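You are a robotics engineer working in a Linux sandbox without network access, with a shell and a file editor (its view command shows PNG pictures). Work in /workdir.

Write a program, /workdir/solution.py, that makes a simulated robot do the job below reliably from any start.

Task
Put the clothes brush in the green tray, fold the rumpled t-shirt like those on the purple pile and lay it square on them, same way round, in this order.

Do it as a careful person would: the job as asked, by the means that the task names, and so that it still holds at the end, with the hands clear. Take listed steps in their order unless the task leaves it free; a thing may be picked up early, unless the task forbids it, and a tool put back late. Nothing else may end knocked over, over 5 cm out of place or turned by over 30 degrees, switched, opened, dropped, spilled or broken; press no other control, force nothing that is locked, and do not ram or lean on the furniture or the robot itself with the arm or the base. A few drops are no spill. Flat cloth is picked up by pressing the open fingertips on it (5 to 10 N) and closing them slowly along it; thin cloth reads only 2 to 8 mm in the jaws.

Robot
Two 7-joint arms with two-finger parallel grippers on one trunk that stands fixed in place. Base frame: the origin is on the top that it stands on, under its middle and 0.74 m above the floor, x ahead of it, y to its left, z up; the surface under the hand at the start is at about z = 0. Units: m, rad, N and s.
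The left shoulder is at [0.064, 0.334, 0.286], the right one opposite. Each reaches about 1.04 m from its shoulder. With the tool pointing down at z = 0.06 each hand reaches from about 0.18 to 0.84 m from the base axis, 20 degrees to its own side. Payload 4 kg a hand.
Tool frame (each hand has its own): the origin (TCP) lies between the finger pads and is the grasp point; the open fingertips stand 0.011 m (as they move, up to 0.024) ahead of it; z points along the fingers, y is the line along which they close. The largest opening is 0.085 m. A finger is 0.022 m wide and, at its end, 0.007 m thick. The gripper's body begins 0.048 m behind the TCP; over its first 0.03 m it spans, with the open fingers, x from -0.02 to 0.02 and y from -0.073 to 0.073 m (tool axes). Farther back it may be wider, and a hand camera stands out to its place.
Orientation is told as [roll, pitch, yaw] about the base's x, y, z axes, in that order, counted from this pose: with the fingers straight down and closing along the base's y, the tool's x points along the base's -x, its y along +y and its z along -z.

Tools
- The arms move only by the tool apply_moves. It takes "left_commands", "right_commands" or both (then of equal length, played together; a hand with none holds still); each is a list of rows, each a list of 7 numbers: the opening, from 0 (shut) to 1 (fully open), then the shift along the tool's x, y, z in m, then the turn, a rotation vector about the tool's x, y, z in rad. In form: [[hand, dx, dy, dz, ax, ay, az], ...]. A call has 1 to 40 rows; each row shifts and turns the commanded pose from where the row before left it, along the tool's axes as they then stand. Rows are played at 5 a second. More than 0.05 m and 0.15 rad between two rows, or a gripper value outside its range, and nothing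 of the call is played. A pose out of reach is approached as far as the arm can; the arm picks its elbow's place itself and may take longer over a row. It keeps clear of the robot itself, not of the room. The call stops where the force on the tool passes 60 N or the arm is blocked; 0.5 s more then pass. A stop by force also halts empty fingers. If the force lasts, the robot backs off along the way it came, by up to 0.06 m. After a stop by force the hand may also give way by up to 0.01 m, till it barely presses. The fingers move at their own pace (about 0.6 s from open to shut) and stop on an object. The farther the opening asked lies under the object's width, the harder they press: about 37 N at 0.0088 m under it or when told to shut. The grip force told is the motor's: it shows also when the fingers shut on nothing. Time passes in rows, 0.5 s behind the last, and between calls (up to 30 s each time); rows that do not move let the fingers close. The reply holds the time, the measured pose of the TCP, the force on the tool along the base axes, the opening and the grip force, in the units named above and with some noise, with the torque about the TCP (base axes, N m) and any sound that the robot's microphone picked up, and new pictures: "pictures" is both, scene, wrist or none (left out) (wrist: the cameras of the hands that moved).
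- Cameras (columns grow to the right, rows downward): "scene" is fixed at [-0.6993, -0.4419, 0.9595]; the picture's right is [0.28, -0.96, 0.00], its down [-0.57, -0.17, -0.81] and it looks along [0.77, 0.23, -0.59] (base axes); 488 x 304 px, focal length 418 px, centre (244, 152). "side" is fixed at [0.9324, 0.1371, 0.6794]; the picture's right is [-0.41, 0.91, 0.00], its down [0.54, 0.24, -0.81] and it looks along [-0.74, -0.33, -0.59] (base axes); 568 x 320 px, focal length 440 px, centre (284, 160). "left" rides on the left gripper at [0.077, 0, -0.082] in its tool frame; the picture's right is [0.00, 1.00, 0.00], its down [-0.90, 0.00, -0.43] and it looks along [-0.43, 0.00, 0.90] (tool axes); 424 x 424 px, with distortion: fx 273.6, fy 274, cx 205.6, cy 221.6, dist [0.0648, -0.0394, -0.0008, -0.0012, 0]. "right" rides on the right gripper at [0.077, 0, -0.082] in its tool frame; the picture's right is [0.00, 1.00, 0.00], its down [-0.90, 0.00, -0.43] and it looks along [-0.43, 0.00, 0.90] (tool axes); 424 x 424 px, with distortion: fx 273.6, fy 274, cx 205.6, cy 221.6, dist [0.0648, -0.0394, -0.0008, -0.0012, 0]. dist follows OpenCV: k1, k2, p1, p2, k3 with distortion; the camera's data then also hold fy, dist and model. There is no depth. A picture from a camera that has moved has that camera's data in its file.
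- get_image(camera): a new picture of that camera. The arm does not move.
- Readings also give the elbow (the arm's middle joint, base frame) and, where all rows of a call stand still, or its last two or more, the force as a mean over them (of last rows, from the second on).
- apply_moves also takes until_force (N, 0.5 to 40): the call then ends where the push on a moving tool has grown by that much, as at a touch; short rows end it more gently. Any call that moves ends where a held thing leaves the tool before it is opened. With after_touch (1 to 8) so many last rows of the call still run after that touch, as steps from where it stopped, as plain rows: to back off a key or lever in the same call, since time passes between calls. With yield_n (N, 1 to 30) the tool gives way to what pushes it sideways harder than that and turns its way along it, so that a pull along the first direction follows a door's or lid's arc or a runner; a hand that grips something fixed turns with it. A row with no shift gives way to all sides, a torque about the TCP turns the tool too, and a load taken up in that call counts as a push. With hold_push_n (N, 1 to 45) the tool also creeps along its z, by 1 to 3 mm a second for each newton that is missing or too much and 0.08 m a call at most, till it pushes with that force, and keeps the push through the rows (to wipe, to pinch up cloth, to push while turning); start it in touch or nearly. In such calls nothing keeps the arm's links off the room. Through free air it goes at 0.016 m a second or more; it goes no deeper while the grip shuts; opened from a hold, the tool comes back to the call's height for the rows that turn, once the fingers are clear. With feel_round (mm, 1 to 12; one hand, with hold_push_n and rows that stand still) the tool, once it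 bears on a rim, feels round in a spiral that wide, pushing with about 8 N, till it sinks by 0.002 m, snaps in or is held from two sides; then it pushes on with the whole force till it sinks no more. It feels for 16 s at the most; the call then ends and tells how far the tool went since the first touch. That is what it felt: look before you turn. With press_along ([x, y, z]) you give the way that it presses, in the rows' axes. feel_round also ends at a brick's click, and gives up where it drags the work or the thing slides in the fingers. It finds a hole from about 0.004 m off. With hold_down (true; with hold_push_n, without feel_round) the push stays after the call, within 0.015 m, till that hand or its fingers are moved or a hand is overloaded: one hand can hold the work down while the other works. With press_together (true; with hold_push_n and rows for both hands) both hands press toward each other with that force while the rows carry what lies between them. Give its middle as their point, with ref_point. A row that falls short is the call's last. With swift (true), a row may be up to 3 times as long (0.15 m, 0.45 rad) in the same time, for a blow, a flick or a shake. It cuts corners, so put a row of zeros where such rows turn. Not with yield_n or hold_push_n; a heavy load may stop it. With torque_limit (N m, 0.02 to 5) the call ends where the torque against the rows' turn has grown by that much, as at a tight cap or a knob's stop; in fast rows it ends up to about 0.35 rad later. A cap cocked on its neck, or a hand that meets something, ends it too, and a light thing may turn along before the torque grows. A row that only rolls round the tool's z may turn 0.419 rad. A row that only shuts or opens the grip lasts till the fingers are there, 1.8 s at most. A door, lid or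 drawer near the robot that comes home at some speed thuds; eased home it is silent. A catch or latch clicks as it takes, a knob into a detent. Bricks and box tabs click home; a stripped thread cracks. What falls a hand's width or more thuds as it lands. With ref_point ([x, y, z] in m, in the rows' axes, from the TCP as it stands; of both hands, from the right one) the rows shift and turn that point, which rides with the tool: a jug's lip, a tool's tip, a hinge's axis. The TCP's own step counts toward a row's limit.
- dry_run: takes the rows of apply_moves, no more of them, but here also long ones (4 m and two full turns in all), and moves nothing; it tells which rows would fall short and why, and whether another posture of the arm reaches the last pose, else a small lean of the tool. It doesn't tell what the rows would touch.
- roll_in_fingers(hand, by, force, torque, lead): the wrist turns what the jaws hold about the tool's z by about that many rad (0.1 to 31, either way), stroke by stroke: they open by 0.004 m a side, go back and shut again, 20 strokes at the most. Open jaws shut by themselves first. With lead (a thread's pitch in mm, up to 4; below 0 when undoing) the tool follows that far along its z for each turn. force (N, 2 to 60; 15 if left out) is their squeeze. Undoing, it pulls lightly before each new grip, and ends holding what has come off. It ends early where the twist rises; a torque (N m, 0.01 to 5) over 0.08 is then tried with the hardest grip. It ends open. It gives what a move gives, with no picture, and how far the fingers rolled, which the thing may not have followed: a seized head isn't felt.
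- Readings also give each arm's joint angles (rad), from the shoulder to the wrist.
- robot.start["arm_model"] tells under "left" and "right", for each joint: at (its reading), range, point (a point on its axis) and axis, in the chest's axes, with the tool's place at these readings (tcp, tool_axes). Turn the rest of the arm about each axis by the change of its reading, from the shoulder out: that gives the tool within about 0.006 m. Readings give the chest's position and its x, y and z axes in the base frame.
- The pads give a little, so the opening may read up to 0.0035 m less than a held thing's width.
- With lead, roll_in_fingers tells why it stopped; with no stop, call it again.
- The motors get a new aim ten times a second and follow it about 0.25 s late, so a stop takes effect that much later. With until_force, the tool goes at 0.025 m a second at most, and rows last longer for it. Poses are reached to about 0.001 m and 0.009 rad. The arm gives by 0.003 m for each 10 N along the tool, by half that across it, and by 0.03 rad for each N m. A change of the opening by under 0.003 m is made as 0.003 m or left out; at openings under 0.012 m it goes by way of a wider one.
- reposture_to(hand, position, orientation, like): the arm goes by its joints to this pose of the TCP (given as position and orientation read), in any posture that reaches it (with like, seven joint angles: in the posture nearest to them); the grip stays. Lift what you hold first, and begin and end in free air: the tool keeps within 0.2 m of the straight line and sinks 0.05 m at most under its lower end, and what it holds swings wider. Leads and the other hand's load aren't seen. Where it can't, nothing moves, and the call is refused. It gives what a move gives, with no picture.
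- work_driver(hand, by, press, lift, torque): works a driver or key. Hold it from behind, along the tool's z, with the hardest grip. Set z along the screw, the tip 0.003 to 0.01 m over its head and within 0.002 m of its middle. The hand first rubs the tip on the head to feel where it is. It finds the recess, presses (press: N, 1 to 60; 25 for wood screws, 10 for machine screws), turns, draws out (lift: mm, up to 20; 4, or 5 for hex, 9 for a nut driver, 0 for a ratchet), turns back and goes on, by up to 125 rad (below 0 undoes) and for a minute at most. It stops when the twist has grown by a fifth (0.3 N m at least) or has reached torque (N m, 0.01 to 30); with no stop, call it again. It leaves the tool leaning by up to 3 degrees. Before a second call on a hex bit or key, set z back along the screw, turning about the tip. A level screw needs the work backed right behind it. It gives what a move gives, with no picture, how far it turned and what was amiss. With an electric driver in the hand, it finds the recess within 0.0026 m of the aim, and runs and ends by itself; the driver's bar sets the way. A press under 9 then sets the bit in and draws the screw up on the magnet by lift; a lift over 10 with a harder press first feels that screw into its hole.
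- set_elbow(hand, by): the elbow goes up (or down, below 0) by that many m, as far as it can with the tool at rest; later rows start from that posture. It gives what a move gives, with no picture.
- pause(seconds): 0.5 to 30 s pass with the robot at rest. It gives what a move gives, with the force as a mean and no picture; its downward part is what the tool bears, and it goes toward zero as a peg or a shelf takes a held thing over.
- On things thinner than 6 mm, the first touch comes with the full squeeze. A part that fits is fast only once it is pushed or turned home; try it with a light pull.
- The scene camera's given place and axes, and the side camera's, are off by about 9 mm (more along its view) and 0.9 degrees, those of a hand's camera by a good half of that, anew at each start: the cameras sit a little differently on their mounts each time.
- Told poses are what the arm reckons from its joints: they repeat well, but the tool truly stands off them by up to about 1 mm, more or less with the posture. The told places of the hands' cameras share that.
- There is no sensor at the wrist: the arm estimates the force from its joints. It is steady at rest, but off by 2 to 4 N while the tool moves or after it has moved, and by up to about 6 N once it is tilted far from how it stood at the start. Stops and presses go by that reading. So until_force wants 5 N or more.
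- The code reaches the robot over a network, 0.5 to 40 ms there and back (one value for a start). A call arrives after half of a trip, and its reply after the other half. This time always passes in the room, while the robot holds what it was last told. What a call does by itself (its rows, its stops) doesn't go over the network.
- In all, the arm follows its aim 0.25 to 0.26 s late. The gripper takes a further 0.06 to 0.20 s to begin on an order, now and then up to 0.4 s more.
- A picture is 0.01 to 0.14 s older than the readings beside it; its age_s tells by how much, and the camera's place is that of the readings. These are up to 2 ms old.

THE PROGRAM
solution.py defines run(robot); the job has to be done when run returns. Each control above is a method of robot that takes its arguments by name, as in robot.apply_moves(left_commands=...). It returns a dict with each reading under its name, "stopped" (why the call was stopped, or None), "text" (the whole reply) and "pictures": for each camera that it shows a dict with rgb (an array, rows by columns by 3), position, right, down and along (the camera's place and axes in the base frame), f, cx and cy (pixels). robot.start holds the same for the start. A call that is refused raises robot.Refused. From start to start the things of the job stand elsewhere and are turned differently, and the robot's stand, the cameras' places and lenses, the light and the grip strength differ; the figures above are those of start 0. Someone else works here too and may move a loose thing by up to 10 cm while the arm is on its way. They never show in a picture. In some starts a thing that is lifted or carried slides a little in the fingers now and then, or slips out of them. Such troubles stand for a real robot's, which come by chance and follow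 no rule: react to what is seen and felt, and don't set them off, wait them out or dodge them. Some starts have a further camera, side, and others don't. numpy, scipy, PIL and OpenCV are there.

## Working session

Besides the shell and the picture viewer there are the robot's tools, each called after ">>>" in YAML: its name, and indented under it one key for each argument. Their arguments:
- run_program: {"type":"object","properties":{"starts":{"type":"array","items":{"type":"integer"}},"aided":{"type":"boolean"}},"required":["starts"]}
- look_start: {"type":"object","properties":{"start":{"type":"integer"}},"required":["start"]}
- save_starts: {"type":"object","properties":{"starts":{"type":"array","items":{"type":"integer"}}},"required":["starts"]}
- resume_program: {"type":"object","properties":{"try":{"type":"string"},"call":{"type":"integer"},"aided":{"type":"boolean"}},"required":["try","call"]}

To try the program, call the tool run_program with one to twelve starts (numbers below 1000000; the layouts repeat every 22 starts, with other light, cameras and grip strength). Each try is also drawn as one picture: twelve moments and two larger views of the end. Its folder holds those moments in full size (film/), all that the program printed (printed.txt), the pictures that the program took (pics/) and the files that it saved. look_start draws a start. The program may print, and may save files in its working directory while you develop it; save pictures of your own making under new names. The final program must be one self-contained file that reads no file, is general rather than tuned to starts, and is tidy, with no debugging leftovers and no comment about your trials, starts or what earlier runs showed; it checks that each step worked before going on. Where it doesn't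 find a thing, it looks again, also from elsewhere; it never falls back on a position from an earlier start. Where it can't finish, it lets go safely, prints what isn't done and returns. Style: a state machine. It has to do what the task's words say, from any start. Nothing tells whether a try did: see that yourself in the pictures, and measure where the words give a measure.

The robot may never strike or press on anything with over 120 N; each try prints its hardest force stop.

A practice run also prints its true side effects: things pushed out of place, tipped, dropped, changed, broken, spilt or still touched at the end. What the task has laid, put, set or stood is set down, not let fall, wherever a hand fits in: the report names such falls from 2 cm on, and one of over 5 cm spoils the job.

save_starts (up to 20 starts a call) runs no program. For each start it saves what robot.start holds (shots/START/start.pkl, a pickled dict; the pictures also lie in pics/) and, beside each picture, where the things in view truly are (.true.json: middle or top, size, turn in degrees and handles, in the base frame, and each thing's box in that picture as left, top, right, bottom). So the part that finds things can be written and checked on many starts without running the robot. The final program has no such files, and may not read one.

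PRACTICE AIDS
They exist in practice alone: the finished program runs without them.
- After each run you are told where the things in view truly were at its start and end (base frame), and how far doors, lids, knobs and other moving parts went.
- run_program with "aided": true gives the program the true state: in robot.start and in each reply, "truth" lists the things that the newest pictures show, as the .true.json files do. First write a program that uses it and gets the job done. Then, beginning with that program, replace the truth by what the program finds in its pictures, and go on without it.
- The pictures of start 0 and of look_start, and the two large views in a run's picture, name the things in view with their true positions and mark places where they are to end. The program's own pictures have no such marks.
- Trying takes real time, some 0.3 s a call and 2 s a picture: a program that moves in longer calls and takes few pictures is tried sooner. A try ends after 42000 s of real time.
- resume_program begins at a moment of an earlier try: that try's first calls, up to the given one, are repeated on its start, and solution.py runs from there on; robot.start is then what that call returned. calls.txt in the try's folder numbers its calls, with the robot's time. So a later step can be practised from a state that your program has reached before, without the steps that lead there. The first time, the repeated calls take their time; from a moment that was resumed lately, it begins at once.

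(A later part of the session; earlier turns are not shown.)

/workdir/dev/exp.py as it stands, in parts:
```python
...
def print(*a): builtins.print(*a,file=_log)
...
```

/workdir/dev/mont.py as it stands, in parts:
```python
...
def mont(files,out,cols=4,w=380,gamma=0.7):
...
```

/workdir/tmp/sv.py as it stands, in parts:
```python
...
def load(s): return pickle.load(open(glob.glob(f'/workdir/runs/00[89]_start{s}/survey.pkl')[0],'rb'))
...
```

View /workdir/tmp/a.png

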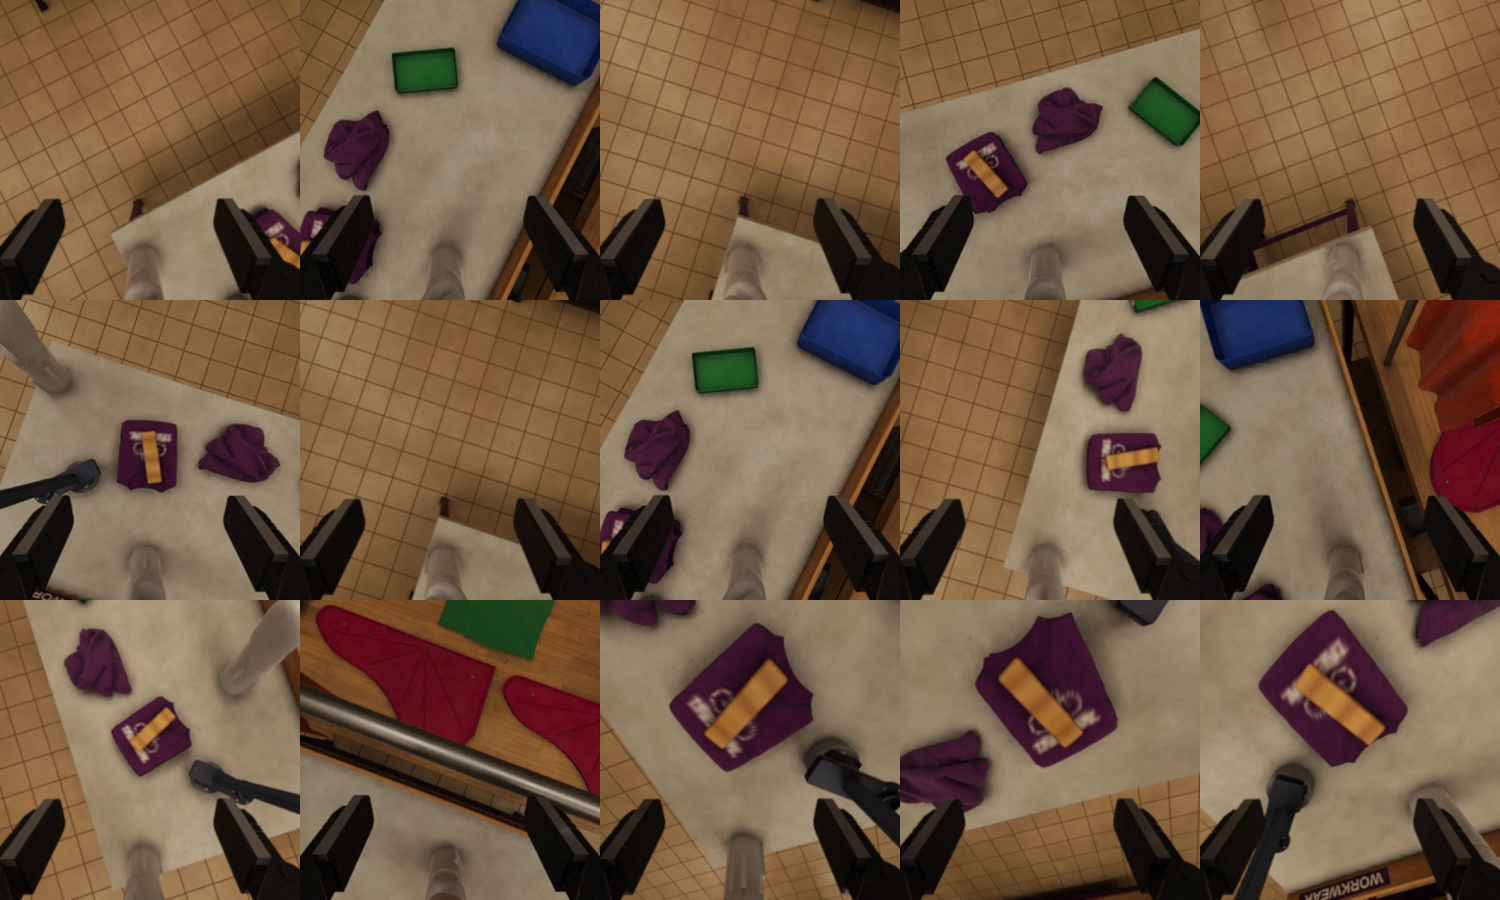

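```bash
cd /workdir && ls && ls dev tmp runs | head -100
```

```text
dev
pics
runs
shots
solution.py
start0
tmp
dev:
base.py
exp.py
kin.py
mock0.py
mont.py

runs:
002_start1
004_start0
005_start4
006_start10
006_start16
006_start18
006_start20
007_start0
007_start10
007_start16
007_start18
007_start20
007_start22
007_start32
007_start38
007_start40
007_start42
007_start44
007_start54
008_start0
008_start1
008_start10
008_start2
008_start3
008_start4
008_start5
008_start6
008_start7
008_start8
008_start9
009_start11
009_start12
009_start13
009_start14
009_start15
009_start16
009_start17
009_start18
009_start19
009_start20
009_start21

tmp:
a.png
b.png
e.py
kin0.py
m_start0
m_start1
m_start10
m_start16
m_start18
m_start2
m_start20
m_start3
m_start4
ortho.py
sheet.py
sheet0.png
sheet1.png
sv.py
```

```bash
cd /workdir && cat dev/base.py dev/kin.py dev/exp.py dev/mock0.py dev/mont.py tmp/sv.py
```

```text
import numpy as np, time, pickle, os, cv2
from scipy.spatial.transform import Rotation as Rot
R0=np.diag([-1.,1,-1])
H=('left','right')
def ori(rpy): return Rot.from_euler('xyz',rpy).as_matrix()@R0
def tool(yaw=0,pitch=0,roll=0): return ori([roll,pitch,yaw])
def shirt(r):
    for t in r.get('truth') or []:
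        if t['name']=='small t-shirt': return t
class Arms:
    def __init__(s,robot):
        s.r=robot; s.last=robot.start; s.n=0
        s.p={h:np.array(robot.start[h+'_position']) for h in H}
        s.R={h:ori(robot.start[h+'_orientation']) for h in H}
        s.g={h:(1. if robot.start[h+'_grip_width']>0.08 else 0. if robot.start[h+'_finger_force']>5 else robot.start[h+'_grip_width']/0.085) for h in H}
    def sync(s,force=False):
        for h in H:
            p=np.array(s.last[h+'_position']); R=ori(s.last[h+'_orientation'])
            if force or np.linalg.norm(p-s.p[h])>0.004 or Rot.from_matrix(R.T@s.R[h]).magnitude()>0.03:
                s.p[h]=p; s.R[h]=R
    def play(s,paths,**kw):
        n=len(next(iter(paths.values())))
        for k in range(0,n,40):
            cmd={}
            for h,path in paths.items():
                rows=[]
                for p,R,g in path[k:k+40]:
                    rows.append([float(x) for x in [g,*(s.R[h].T@(p-s.p[h])),*Rot.from_matrix(s.R[h].T@R).as_rotvec()]])
                    s.p[h]=p; s.R[h]=R; s.g[h]=g
                cmd[h+'_commands']=rows
            t=time.time(); t0=s.last['t']
            s.last=s.r.apply_moves(**cmd,**kw); s.n+=1
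            for h in paths: print(s.n,h,np.round(s.p[h],3),'->',s.last[h+'_position'],s.last[h+'_orientation'],'F',s.last[h+'_ft_force'],'w',s.last[h+'_grip_width'],s.last['stopped'],'t',s.last['t'],'sim %.1f real %.1f'%(s.last['t']-t0,time.time()-t))
            extra=[l for l in s.last['text'].split('\n') if not l.startswith(('t:','left_','right_','chest','left joints','right joints'))]
            if extra: print('   ',extra)
            s.sync()
            if s.last['stopped']: break
        return s.last
    def go(s,step=0.045,turn=0.14,n=1,**kw):
        tg={h:kw.pop(h) for h in H if h in kw}
        T={}
        for h,t in tg.items():
            p,R,g=(list(t)+[None]*3)[:3]
            p=s.p[h] if p is None else np.array(p,float); R=s.R[h] if R is None else R; g=s.g[h] if g is None else g
            rv=Rot.from_matrix(s.R[h].T@R).as_rotvec(); T[h]=(p,rv,g)
            n=int(max(n,np.ceil(np.linalg.norm(p-s.p[h])/step),np.ceil(np.linalg.norm(rv)/turn)))
        return s.play({h:[(s.p[h]+(p-s.p[h])*u,s.R[h]@Rot.from_rotvec(rv*u).as_matrix(),s.g[h]+(g-s.g[h])*u) for u in np.arange(1,n+1)/n] for h,(p,rv,g) in T.items()},**kw)
    def move(s,h,p=None,R=None,g=None,**kw): return s.go(**{h:(p,R,g)},**kw)
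    def snap(s,*cams):
        for c in cams:
            t=time.time(); r=s.r.get_image(camera=c); print('snap',c,'real %.1f'%(time.time()-t), {k:v for k,v in (shirt(r) or {}).items() if k in('own_corners','neck','lies_open','centre')})
        return r
SHOULDER={'left':np.array([0.06,0.33,0.2857]),'right':np.array([0.06,-0.33,0.2857])}
SIGN={'left':np.array([-1,1,1,1,1,1,1.]),'right':np.array([1,1,-1,1,-1,1,-1.])}
L1,L2,L3=0.4208,0.3143,0.3095
LO=np.array([-3.054,-2.199,-3.054,0.035,-3.054,-2.042,-3.054]); HI=np.array([3.054,2.199,3.054,2.531,3.054,2.042,3.054])
UP=np.array([0,0,1.])
FLIP=np.diag([-1.,-1,1])
def unit(v): return v/np.maximum(np.linalg.norm(v,axis=-1,keepdims=True),1e-9)
def rz(a):
    c,s=np.cos(a),np.sin(a); o=np.zeros_like(c)
    return np.stack([c,-s,o,s,c,o,o,o,o+1],-1).reshape(*np.shape(a),3,3)
def ry(a):
    c,s=np.cos(a),np.sin(a); o=np.zeros_like(c)
    return np.stack([c,o,s,o,o+1,o,-s,o,c],-1).reshape(*np.shape(a),3,3)
def fk(h,q):
    a=np.moveaxis(q*SIGN[h],-1,0)
    R=rz(a[0])@ry(a[1]); e=SHOULDER[h]+L1*R[...,2]
    R=R@rz(a[2])@ry(a[3]); w=e+L2*R[...,2]
    R=R@rz(a[4])@ry(a[5])@rz(a[6])@FLIP
    return w+L3*R[...,2],R,e,w
SWIVEL=np.radians(np.arange(-75,76,15.))
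def ik(h,p,R):
    p=np.asarray(p,float)[...,None,:]; R=R[...,None,:,:]
    w=p-L3*R[...,2]-SHOULDER[h]; d=np.linalg.norm(w,axis=-1); u=w/d[...,None]
    c=(d*d-L1*L1-L2*L2)/(2*L1*L2); q4=np.arccos(np.clip(c,-1,1))
    side=unit(np.cross(UP,u)); up=np.cross(u,side)
    b=np.arctan2(L2*np.sin(q4),L1+L2*np.cos(q4))[...,None]
    v=np.cos(SWIVEL)[:,None]*up+np.sin(SWIVEL)[:,None]*side
    e=np.cos(b)*u+np.sin(b)*v
    out=[]
    for s2 in(1,-1):
        q1=np.arctan2(s2*e[...,1],s2*e[...,0]); q2=s2*np.arccos(e[...,2].clip(-1,1))
        A=rz(q1)@ry(q2); f=np.einsum('...ji,...j->...i',A,w)
        q3=np.arctan2(f[...,1],f[...,0]); q4b=q4+0*q3
        B=np.swapaxes(A@rz(q3)@ry(q4b),-1,-2)@R@FLIP
        for s6 in(1,-1):
            q6=s6*np.arccos(B[...,2,2].clip(-1,1))
            q5=np.arctan2(s6*B[...,1,2],s6*B[...,0,2]); q7=np.arctan2(s6*B[...,2,1],-s6*B[...,2,0])
            out.append(np.stack([q1,q2,q3,q4b,q5,q6,q7],-1))
    q=np.concatenate(out,-2)*SIGN[h]
    margin=np.minimum(q-LO,HI-q).min(-1)
    cost=np.tile(0.5*SWIVEL**2,4)+4*np.clip(0.5-np.minimum(q-LO,HI-q),0,None).__pow__(2).sum(-1)+0.05*(q[...,[2,4,6]]**2).sum(-1)
    return q,np.where((margin>0.06)&(np.abs(q[...,2])<1.2),cost,np.inf)
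def posture(h,p,R,near=None):
    q,c=ik(h,p,R)
    if near is not None: c=c+0.1*((q-near)**2).sum(-1)
    i=c.argmin(-1)
    return np.take_along_axis(q,i[...,None,None],-2)[...,0,:],c.min(-1)
def aim(az,tilt,roll=0.):
    az,tilt,roll=np.broadcast_arrays(az,tilt,roll)
    return rz(az)@ry(np.pi-tilt)@rz(roll)@FLIP
def azim(h,p): return np.arctan2(p[1]-SHOULDER[h][1],p[0]-SHOULDER[h][0])
def project(p,P):
    d=P-p['position']
    z=d@p['along']; z=np.where(z<0.02,np.nan,z)
    u=d@p['right']/z;v=d@p['down']/z
    if 'dist' in p:
        k1,k2,p1,p2,k3=p['dist']; r2=u*u+v*v
        f=np.where(r2>1.5,np.nan,1+k1*r2+k2*r2*r2)
        u,v=u*f+2*p1*u*v+p2*(r2+2*u*u), v*f+p1*(r2+2*v*v)+2*p2*u*v
    return np.nan_to_num(u*p['f']+p['cx'],nan=-1),np.nan_to_num(v*p.get('fy',p['f'])+p['cy'],nan=-1)
def rays(p,uv):
    K=np.array([[p['f'],0,p['cx']],[0,p.get('fy',p['f']),p['cy']],[0,0,1.]])
    n=cv2.undistortPoints(np.asarray(uv,float).reshape(-1,1,2),K,np.array(p.get('dist',[0,0,0,0.])))[:,0]
    return unit(n[:,:1]*p['right']+n[:,1:]*p['down']+p['along'])
def purple(rgb):
    f=cv2.GaussianBlur(rgb.astype('f4'),(0,0),1.0); r,g,b=f[...,0],f[...,1],f[...,2]
    return ((b-g)>0.12*(r+10))&(r>1.35*g+2)&(r>0.95*b)
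def transit(a,step=0.12,jstep=0.22,**kw):
    tg={h:kw.pop(h) for h in H if h in kw}; Q={}; n=1
    for h,(p,R,g) in tg.items():
        q0=np.array(a.last[h+'_joint angles']); q1,c=posture(h,p,R,q0)
        print('   plan',h,np.round(q1,2),'cost %.2f'%c)
        P,RR,_,_=fk(h,q0+np.linspace(0,1,21)[:,None]*(q1-q0))
        n=int(max(n,np.ceil(20*np.linalg.norm(np.diff(P,axis=0),axis=1).max()/step),np.ceil(np.abs(q1-q0).max()/jstep),np.ceil(20*Rot.from_matrix(np.swapaxes(RR[:-1],1,2)@RR[1:]).magnitude().max()/0.4)))
        Q[h]=q0,q1
    paths={}
    for h,(p,R,g) in tg.items():
        q0,q1=Q[h]; u=np.linspace(0,1,n+1)[:,None]
        P,RR,_,_=fk(h,q0+u*(q1-q0)); P=P+(1-u)*(a.p[h]-P[0])+u*(p-P[-1]); RR[-1]=R
        paths[h]=[(P[i],RR[i],a.g[h] if g is None else g) for i in range(1,n+1)]
    r=a.play(paths,swift=True,**kw)
    for h in tg: print('   got ',h,np.round(r[h+'_joint angles'],2),'rows',n)
    return r
def best(h,cands,near=None):
    P=np.array([c[0] for c in cands]);R=np.array([c[1] for c in cands])
    q,c=posture(h,P,R,near); c=c+np.array([k[2] for k in cands]); i=c.argmin()
    return P[i],R[i],c[i]
import builtins,re,json
_log=open('log.txt','a',buffering=1)
def print(*a): builtins.print(*a,file=_log)
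START=int((re.findall(r'start(\d+)',os.getcwd()) or ['0'])[-1])
def other(h): return 'left' if h=='right' else 'right'
RES=0.0025; XS=np.arange(0.85,0.0,-RES); YS=np.arange(0.5,-0.65,-RES)
GRID=np.stack([*np.meshgrid(XS,YS,indexing='ij'),np.full((len(XS),len(YS)),0.005)],-1)
def pix(p): return int(round((YS[0]-p[1])/RES)),int(round((XS[0]-p[0])/RES))
def park(h): return (SHOULDER[h]*[1,1,0]+[0.33,0.15*np.sign(SHOULDER[h][1]),0.38],aim(0.2*np.sign(SHOULDER[h][1]),0.5),1.)
def look(a,h,c=(0.5,-0.1),z=0.68,name=''):
    R=aim(0.,0.68); p=np.array([*c,z])-R@[0.077,0,-0.082]
    o=other(h); transit(a,**{h:(p,R,1.),o:park(o)})
    r=a.snap(h); pic=r['pictures'][h]; u,v=project(pic,GRID)
    im=cv2.remap(pic['rgb'],u.astype('f4'),v.astype('f4'),cv2.INTER_CUBIC)
    m=purple(im).astype('u1')
    for t in a.r.start['truth']:
        if t['name'].startswith('folded'): cv2.circle(m,pix(t['centre']),int(0.17/RES),0,-1)
    n,lab,st,_=cv2.connectedComponentsWithStats(cv2.morphologyEx(m,cv2.MORPH_OPEN,np.ones((3,3))))
    m=lab==1+st[1:,4].argmax(); t=shirt(r)
    d=im[:,:,::-1].copy()
    if t:
        for k,col in zip(t['own_corners']+[t['neck']],[(0,255,0)]*2+[(255,255,0)]*2+[(0,255,255)]): cv2.circle(d,pix(k),3,col,1)
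    a.k=getattr(a,'k',0)+1; cv2.imwrite('o_%02d.png'%a.k,d)
    print('look',a.k,'area %.4f'%(m.sum()*RES*RES))
    return GRID[m][:,:2],t
def down(h,p,close):
    az=azim(h,p); roll=(az+np.pi/2-np.arctan2(close[1],close[0])+np.pi/2)%np.pi-np.pi/2
    return az,roll
def pose(h,p,close,tilt=0.):
    az,roll=down(h,p,close); return aim(az,tilt,roll)
def tilt_at(z): return float(np.clip((z-0.15)*2.0,0,1.1))
def xyz(p,z): return np.array([p[0],p[1],z])
def pinch(a,spec,mode):
    w=0.5
    transit(a,**{h:(xyz(p,0.12),pose(h,p,c),w) for h,(p,c) in spec.items()},**{h:park(h) for h in H if h not in spec})
    if mode==0:
        a.go(**{h:(xyz(p,0.026),) for h,(p,c) in spec.items()})
        for h in spec: a.go(**{h:(None,None,None)},n=4,hold_push_n=7)
        for h in spec: a.go(**{h:(None,None,0)},n=6,hold_push_n=7)
        a.sync(True)
    else:
        z={1:0.0205,2:0.022,3:0.024}[mode]
        a.go(**{h:(xyz(p,0.04),) for h,(p,c) in spec.items()})
        a.go(**{h:(xyz(p,z),) for h,(p,c) in spec.items()},n=2)
        a.go(**{h:(xyz(p,z+0.0015),None,0) for h,(p,c) in spec.items()},n=5)
def carry(a,ways,step=0.06,**kw):
    n=[max(1,int(np.ceil(max(np.linalg.norm(np.array(w[i])-(a.p[h] if i==0 else w[i-1])) for h,w in ways.items())/step))) for i in range(len(next(iter(ways.values()))))]
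    paths={}
    for h,w in ways.items():
        p0=a.p[h]; paths[h]=[]; Rprev=a.R[h]
        for k,p1 in zip(n,w):
            for u in np.arange(1,k+1)/k:
                p=p0+u*(np.array(p1)-p0); az=azim(h,p)
                R=Rot.from_rotvec(tilt_at(p[2])*np.array([np.sin(az),-np.cos(az),0])).as_matrix()@a.flat[h]
                paths[h].append((p,R,a.g[h]))
            p0=np.array(p1)
    return a.play(paths,swift=True,**kw)
def release(a,hs):
    a.go(**{h:(None,None,0.4) for h in hs}); a.go(**{h:(a.p[h]+[0,0,0.12],) for h in hs},step=0.06,swift=True)
def tip(P,d,inset=0.018):
    s=P@d; T=P[s>s.max()-0.008].mean(0); N=P[np.linalg.norm(P-T,axis=1)<0.05].mean(0); u=unit(N-T)
    return T+u*(inset-0.005),u
def perp(u): return np.array([-u[1],u[0]])
# kinematic stand-in for the robot: checks row limits and reachability only
import sys,os,pickle,json,copy
sys.path.insert(0,'/workdir'); s=int(sys.argv[1]); os.makedirs(f'/workdir/tmp/m_start{s}',exist_ok=True); os.chdir(f'/workdir/tmp/m_start{s}'); open('log.txt','w')
exec(open('/workdir/solution.py').read())
class Mock:
    class Refused(Exception): pass
    def __init__(m):
        m.start=pickle.load(open(f'/workdir/shots/{s%22}/start.pkl','rb')); m.start['truth']=json.load(open(f'/workdir/shots/{s%22}/pics/000_scene.true.json'))['things']
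        m.st=copy.deepcopy(m.start); m.p={h:np.array(m.st[h+'_position']) for h in H}; m.R={h:ori(m.st[h+'_orientation']) for h in H}
        t=shirt(m.st); t['own_corners'][2:]=[[0.35,0.05,0],[0.65,-0.35,0]]
    def apply_moves(m,swift=False,**kw):
        for h in H:
            for i,r in enumerate(kw.get(h+'_commands',[])):
                k=3 if swift else 1
                assert np.linalg.norm(r[1:4])<=0.05*k and np.linalg.norm(r[4:])<=0.15*k,(h,i,r)
                m.p[h]=m.p[h]+m.R[h]@r[1:4]; m.R[h]=m.R[h]@Rot.from_rotvec(r[4:]).as_matrix()
                q0=np.array(m.st[h+'_joint angles']); q,c=ik(h,m.p[h],m.R[h]); c=c+3*((q-q0)**2).sum(-1); q=q[c.argmin()]
                if not np.isfinite(c.min()) or np.abs(q-q0).max()>1: builtins.print('BAD',h,i,np.round(m.p[h],3),np.round(q0,2),np.round(q,2),c.min())
                m.st[h+'_joint angles']=q
            m.st[h+'_position']=np.round(m.p[h],4); m.st[h+'_orientation']=Rot.from_matrix(m.R[h]@R0.T).as_euler('xyz')
        m.st['t']+=0.5+0.2*max(len(kw.get(h+'_commands',[])) for h in H); m.st['text']=''
        return dict(m.st)
    def get_image(m,camera):
        r=dict(m.st)
        if camera in H:
            p=dict(m.start['pictures'][camera]); R=m.R[camera]; p.update(position=m.p[camera]+R@[0.077,0,-0.082],right=R[:,1],down=R@[-0.902,0,-0.431],along=R@[-0.431,0,0.902])
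            im=np.full((424,424,3),150,'u1'); u,v=project(p,np.array([[0.35,0.05,0],[0.53,0.15,0],[0.65,-0.35,0],[0.5,-0.42,0]])); cv2.fillPoly(im,[np.c_[u,v].astype('i4')],(80,20,60)); p['rgb']=im; r['pictures']={camera:p}
        return r
m=Mock(); run(m); builtins.print('t',m.st['t'])
import sys,cv2,numpy as np,os
def mont(files,out,cols=4,w=380,gamma=0.7):
    ims=[]
    for f in files:
        im=cv2.imread(f) if isinstance(f,str) else f
        s=w/max(im.shape[:2]); im=cv2.resize(im,None,fx=s,fy=s,interpolation=cv2.INTER_AREA if s<1 else cv2.INTER_CUBIC)
        im=(255*(im/255.)**gamma).astype('u1')
        if isinstance(f,str): cv2.putText(im,f.split('/')[-3].split('_',1)[-1]+' '+os.path.basename(f)[:-4] if f.count('/')>2 else f[-30:-4],(3,14),0,0.45,(0,255,255),1)
        ims.append(im)
    rows=[]
    for i in range(0,len(ims),cols):
        r=ims[i:i+cols]; h=max(x.shape[0] for x in r); o=np.zeros((h,w*cols,3),'u1')
        for j,x in enumerate(r): o[:x.shape[0],j*w:j*w+x.shape[1]]=x
        rows.append(o)
    cv2.imwrite(out,np.vstack(rows))
if __name__=='__main__':
    mont(sys.argv[4:],sys.argv[1],int(sys.argv[2]),int(sys.argv[3]))
import sys,glob,json; sys.path.insert(0,'/workdir/dev')
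exec(open('/workdir/dev/base.py').read()); exec(open('/workdir/dev/kin.py').read())
from mont import mont
def load(s): return pickle.load(open(glob.glob(f'/workdir/runs/00[89]_start{s}/survey.pkl')[0],'rb'))
def truth(s):
    T={}
    for c in('scene','side','left','right'):
        for t in json.load(open(f'/workdir/shots/{s}/pics/000_{c}.true.json'))['things']:
            n=t['name']
            if n.startswith('folded') and t['centre'][2]<0.05: continue
            T.setdefault(n,{}).update(t)
    return T
```

View /workdir/start0/pics/000_scene.png

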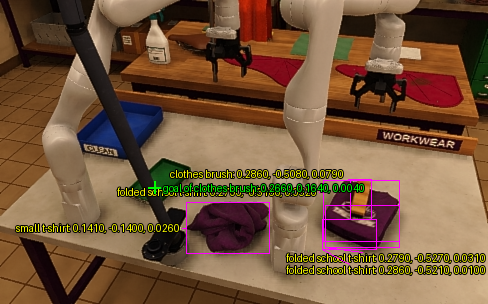

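```bash
cd /workdir && cat tmp/e.py && cat shots/0/pics/000_scene.true.json | head -150 && cat > tmp/v1.py <<'E'
exec(open('/workdir/tmp/sv.py').read())
V=load(0)
print([(h,list(r['pictures'])) for h,r in V])
print(V[0][1].keys()); print({k:v for k,v in V[0][1]['pictures'][V[0][0]].items() if k!='rgb'})
mont([r['pictures'][h]['rgb'][:,:,::-1].copy() for h,r in V],'/workdir/tmp/a.png',5,300,0.8)
E
python3 tmp/v1.py
```

```text
def view(h,az,r=0.3,z=0.66,tilt=0.5,roll=0.):
    R=aim(az,tilt,roll); return (SHOULDER[h]*[1,1,0]+[r*np.cos(az),r*np.sin(az),z]-R@[0.077,0,-0.082],R,1.)
def run(robot):
    a=Arms(robot); S=[]
    def shot(*hs):
        for h in hs:
            r=robot.get_image(camera=h); S.append((h,{k:v for k,v in r.items() if k!='text'}))
    for l,r in [(0.3,-0.3),(1.1,0.5),(2.0,1.1),(1.1,-0.3),(-0.5,-1.1),(-1.1,-2.0)]:
        if len(S)==0:
            a.go(**{h:(xyz(a.p[h],0.42),) for h in H},swift=True,step=0.1)
            h=max(H,key=lambda h:abs(a.p[h][1])); transit(a,**{h:view(h,l if h=='left' else r)})
        transit(a,left=view('left',l),right=view('right',r)); shot(*H)
    transit(a,left=view('left',0.3),right=view('right',-0.3))
    T={t['name']:t for t in json.load(open(f'/workdir/shots/{START%22}/pics/000_scene.true.json'))['things']}
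    c=np.array(T['clothes brush']['centre']); h=min(H,key=lambda h:abs(np.linalg.norm((c-SHOULDER[h])[:2])-0.42))
    for roll in(0,1.5,-1.5):
        cands=[]
        for tilt in(0.,0.2,0.4):
            R=aim(azim(h,c),tilt,roll); cands.append((c-0.33*R@[-0.2,0,0.98]-R@[0.077,0,-0.082],R,tilt))
        p,R,cost=best(h,cands)
        if np.isfinite(cost): transit(a,**{h:(p,R,1.)}); shot(h)
    pickle.dump(S,open('survey.pkl','wb'))
{"time_s": 0.0, "things": [{"name": "clothes brush", "centre": [0.286, -0.508, 0.079], "size": [0.042, 0.15, 0.034], "yaw": -95.0, "tilt": 0, "foot_top_z": [0.062, 0.096], "box": [350, 179, 371, 219]}, {"name": "green tray", "top": [0.266, 0.164, 0.004], "size": [0.118, 0.198], "yaw": -102.0}, {"name": "small t-shirt", "centre": [0.141, -0.14, 0.026], "corners": [[0.028, -0.11, 0.006], [0.083, -0.222, 0.031], [0.245, -0.225, 0.007], [0.169, -0.029, 0.008]], "top_z": 0.073, "own_corners": [[0.159, -0.145, 0.001], [0.122, -0.09, 0.001], [0.098, -0.055, 0.005], [0.211, -0.21, 0.001]], "lies_open": 0.24, "neck": [0.134, -0.025, 0.001], "box": [186, 202, 269, 253]}, {"name": "folded school t-shirt", "centre": [0.279, -0.516, 0.052], "size": [0.189, 0.229, 0.021], "yaw": -106.0, "tilt": 0, "foot_top_z": [0.042, 0.062], "box": [323, 180, 399, 241]}, {"name": "folded school t-shirt", "centre": [0.279, -0.527, 0.031], "size": [0.189, 0.229, 0.021], "yaw": -105.0, "tilt": 0, "foot_top_z": [0.018, 0.043], "box": [325, 205, 399, 247]}, {"name": "folded school t-shirt", "centre": [0.286, -0.521, 0.01], "size": [0.189, 0.229, 0.021], "yaw": -108.0, "tilt": 0, "foot_top_z": [-0.002, 0.022], "box": [322, 219, 376, 249]}]}[('left', ['left']), ('right', ['right']), ('left', ['left']), ('right', ['right']), ('left', ['left']), ('right', ['right']), ('left', ['left']),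 ('right', ['right']), ('left', ['left']), ('right', ['right']), ('left', ['left']), ('right', ['right']), ('right', ['right']), ('right', ['right']), ('right', ['right'])]
dict_keys(['stopped', 'taken', 'pictures'])
{'position': array([0.3464, 0.4178, 0.6591]), 'right': array([ 0.2964, -0.9551, -0.0041]), 'down': array([-0.9534, -0.2956, -0.0601]), 'along': array([ 0.0562,  0.0217, -0.9982]), 'f': 273.6, 'cx': 205.6, 'cy': 221.6, 'fy': 274.0, 'dist': array([ 0.0648, -0.0394, -0.0008, -0.0012,  0.    ]), 'model': 'radial', 'age_s': 0.051}
```

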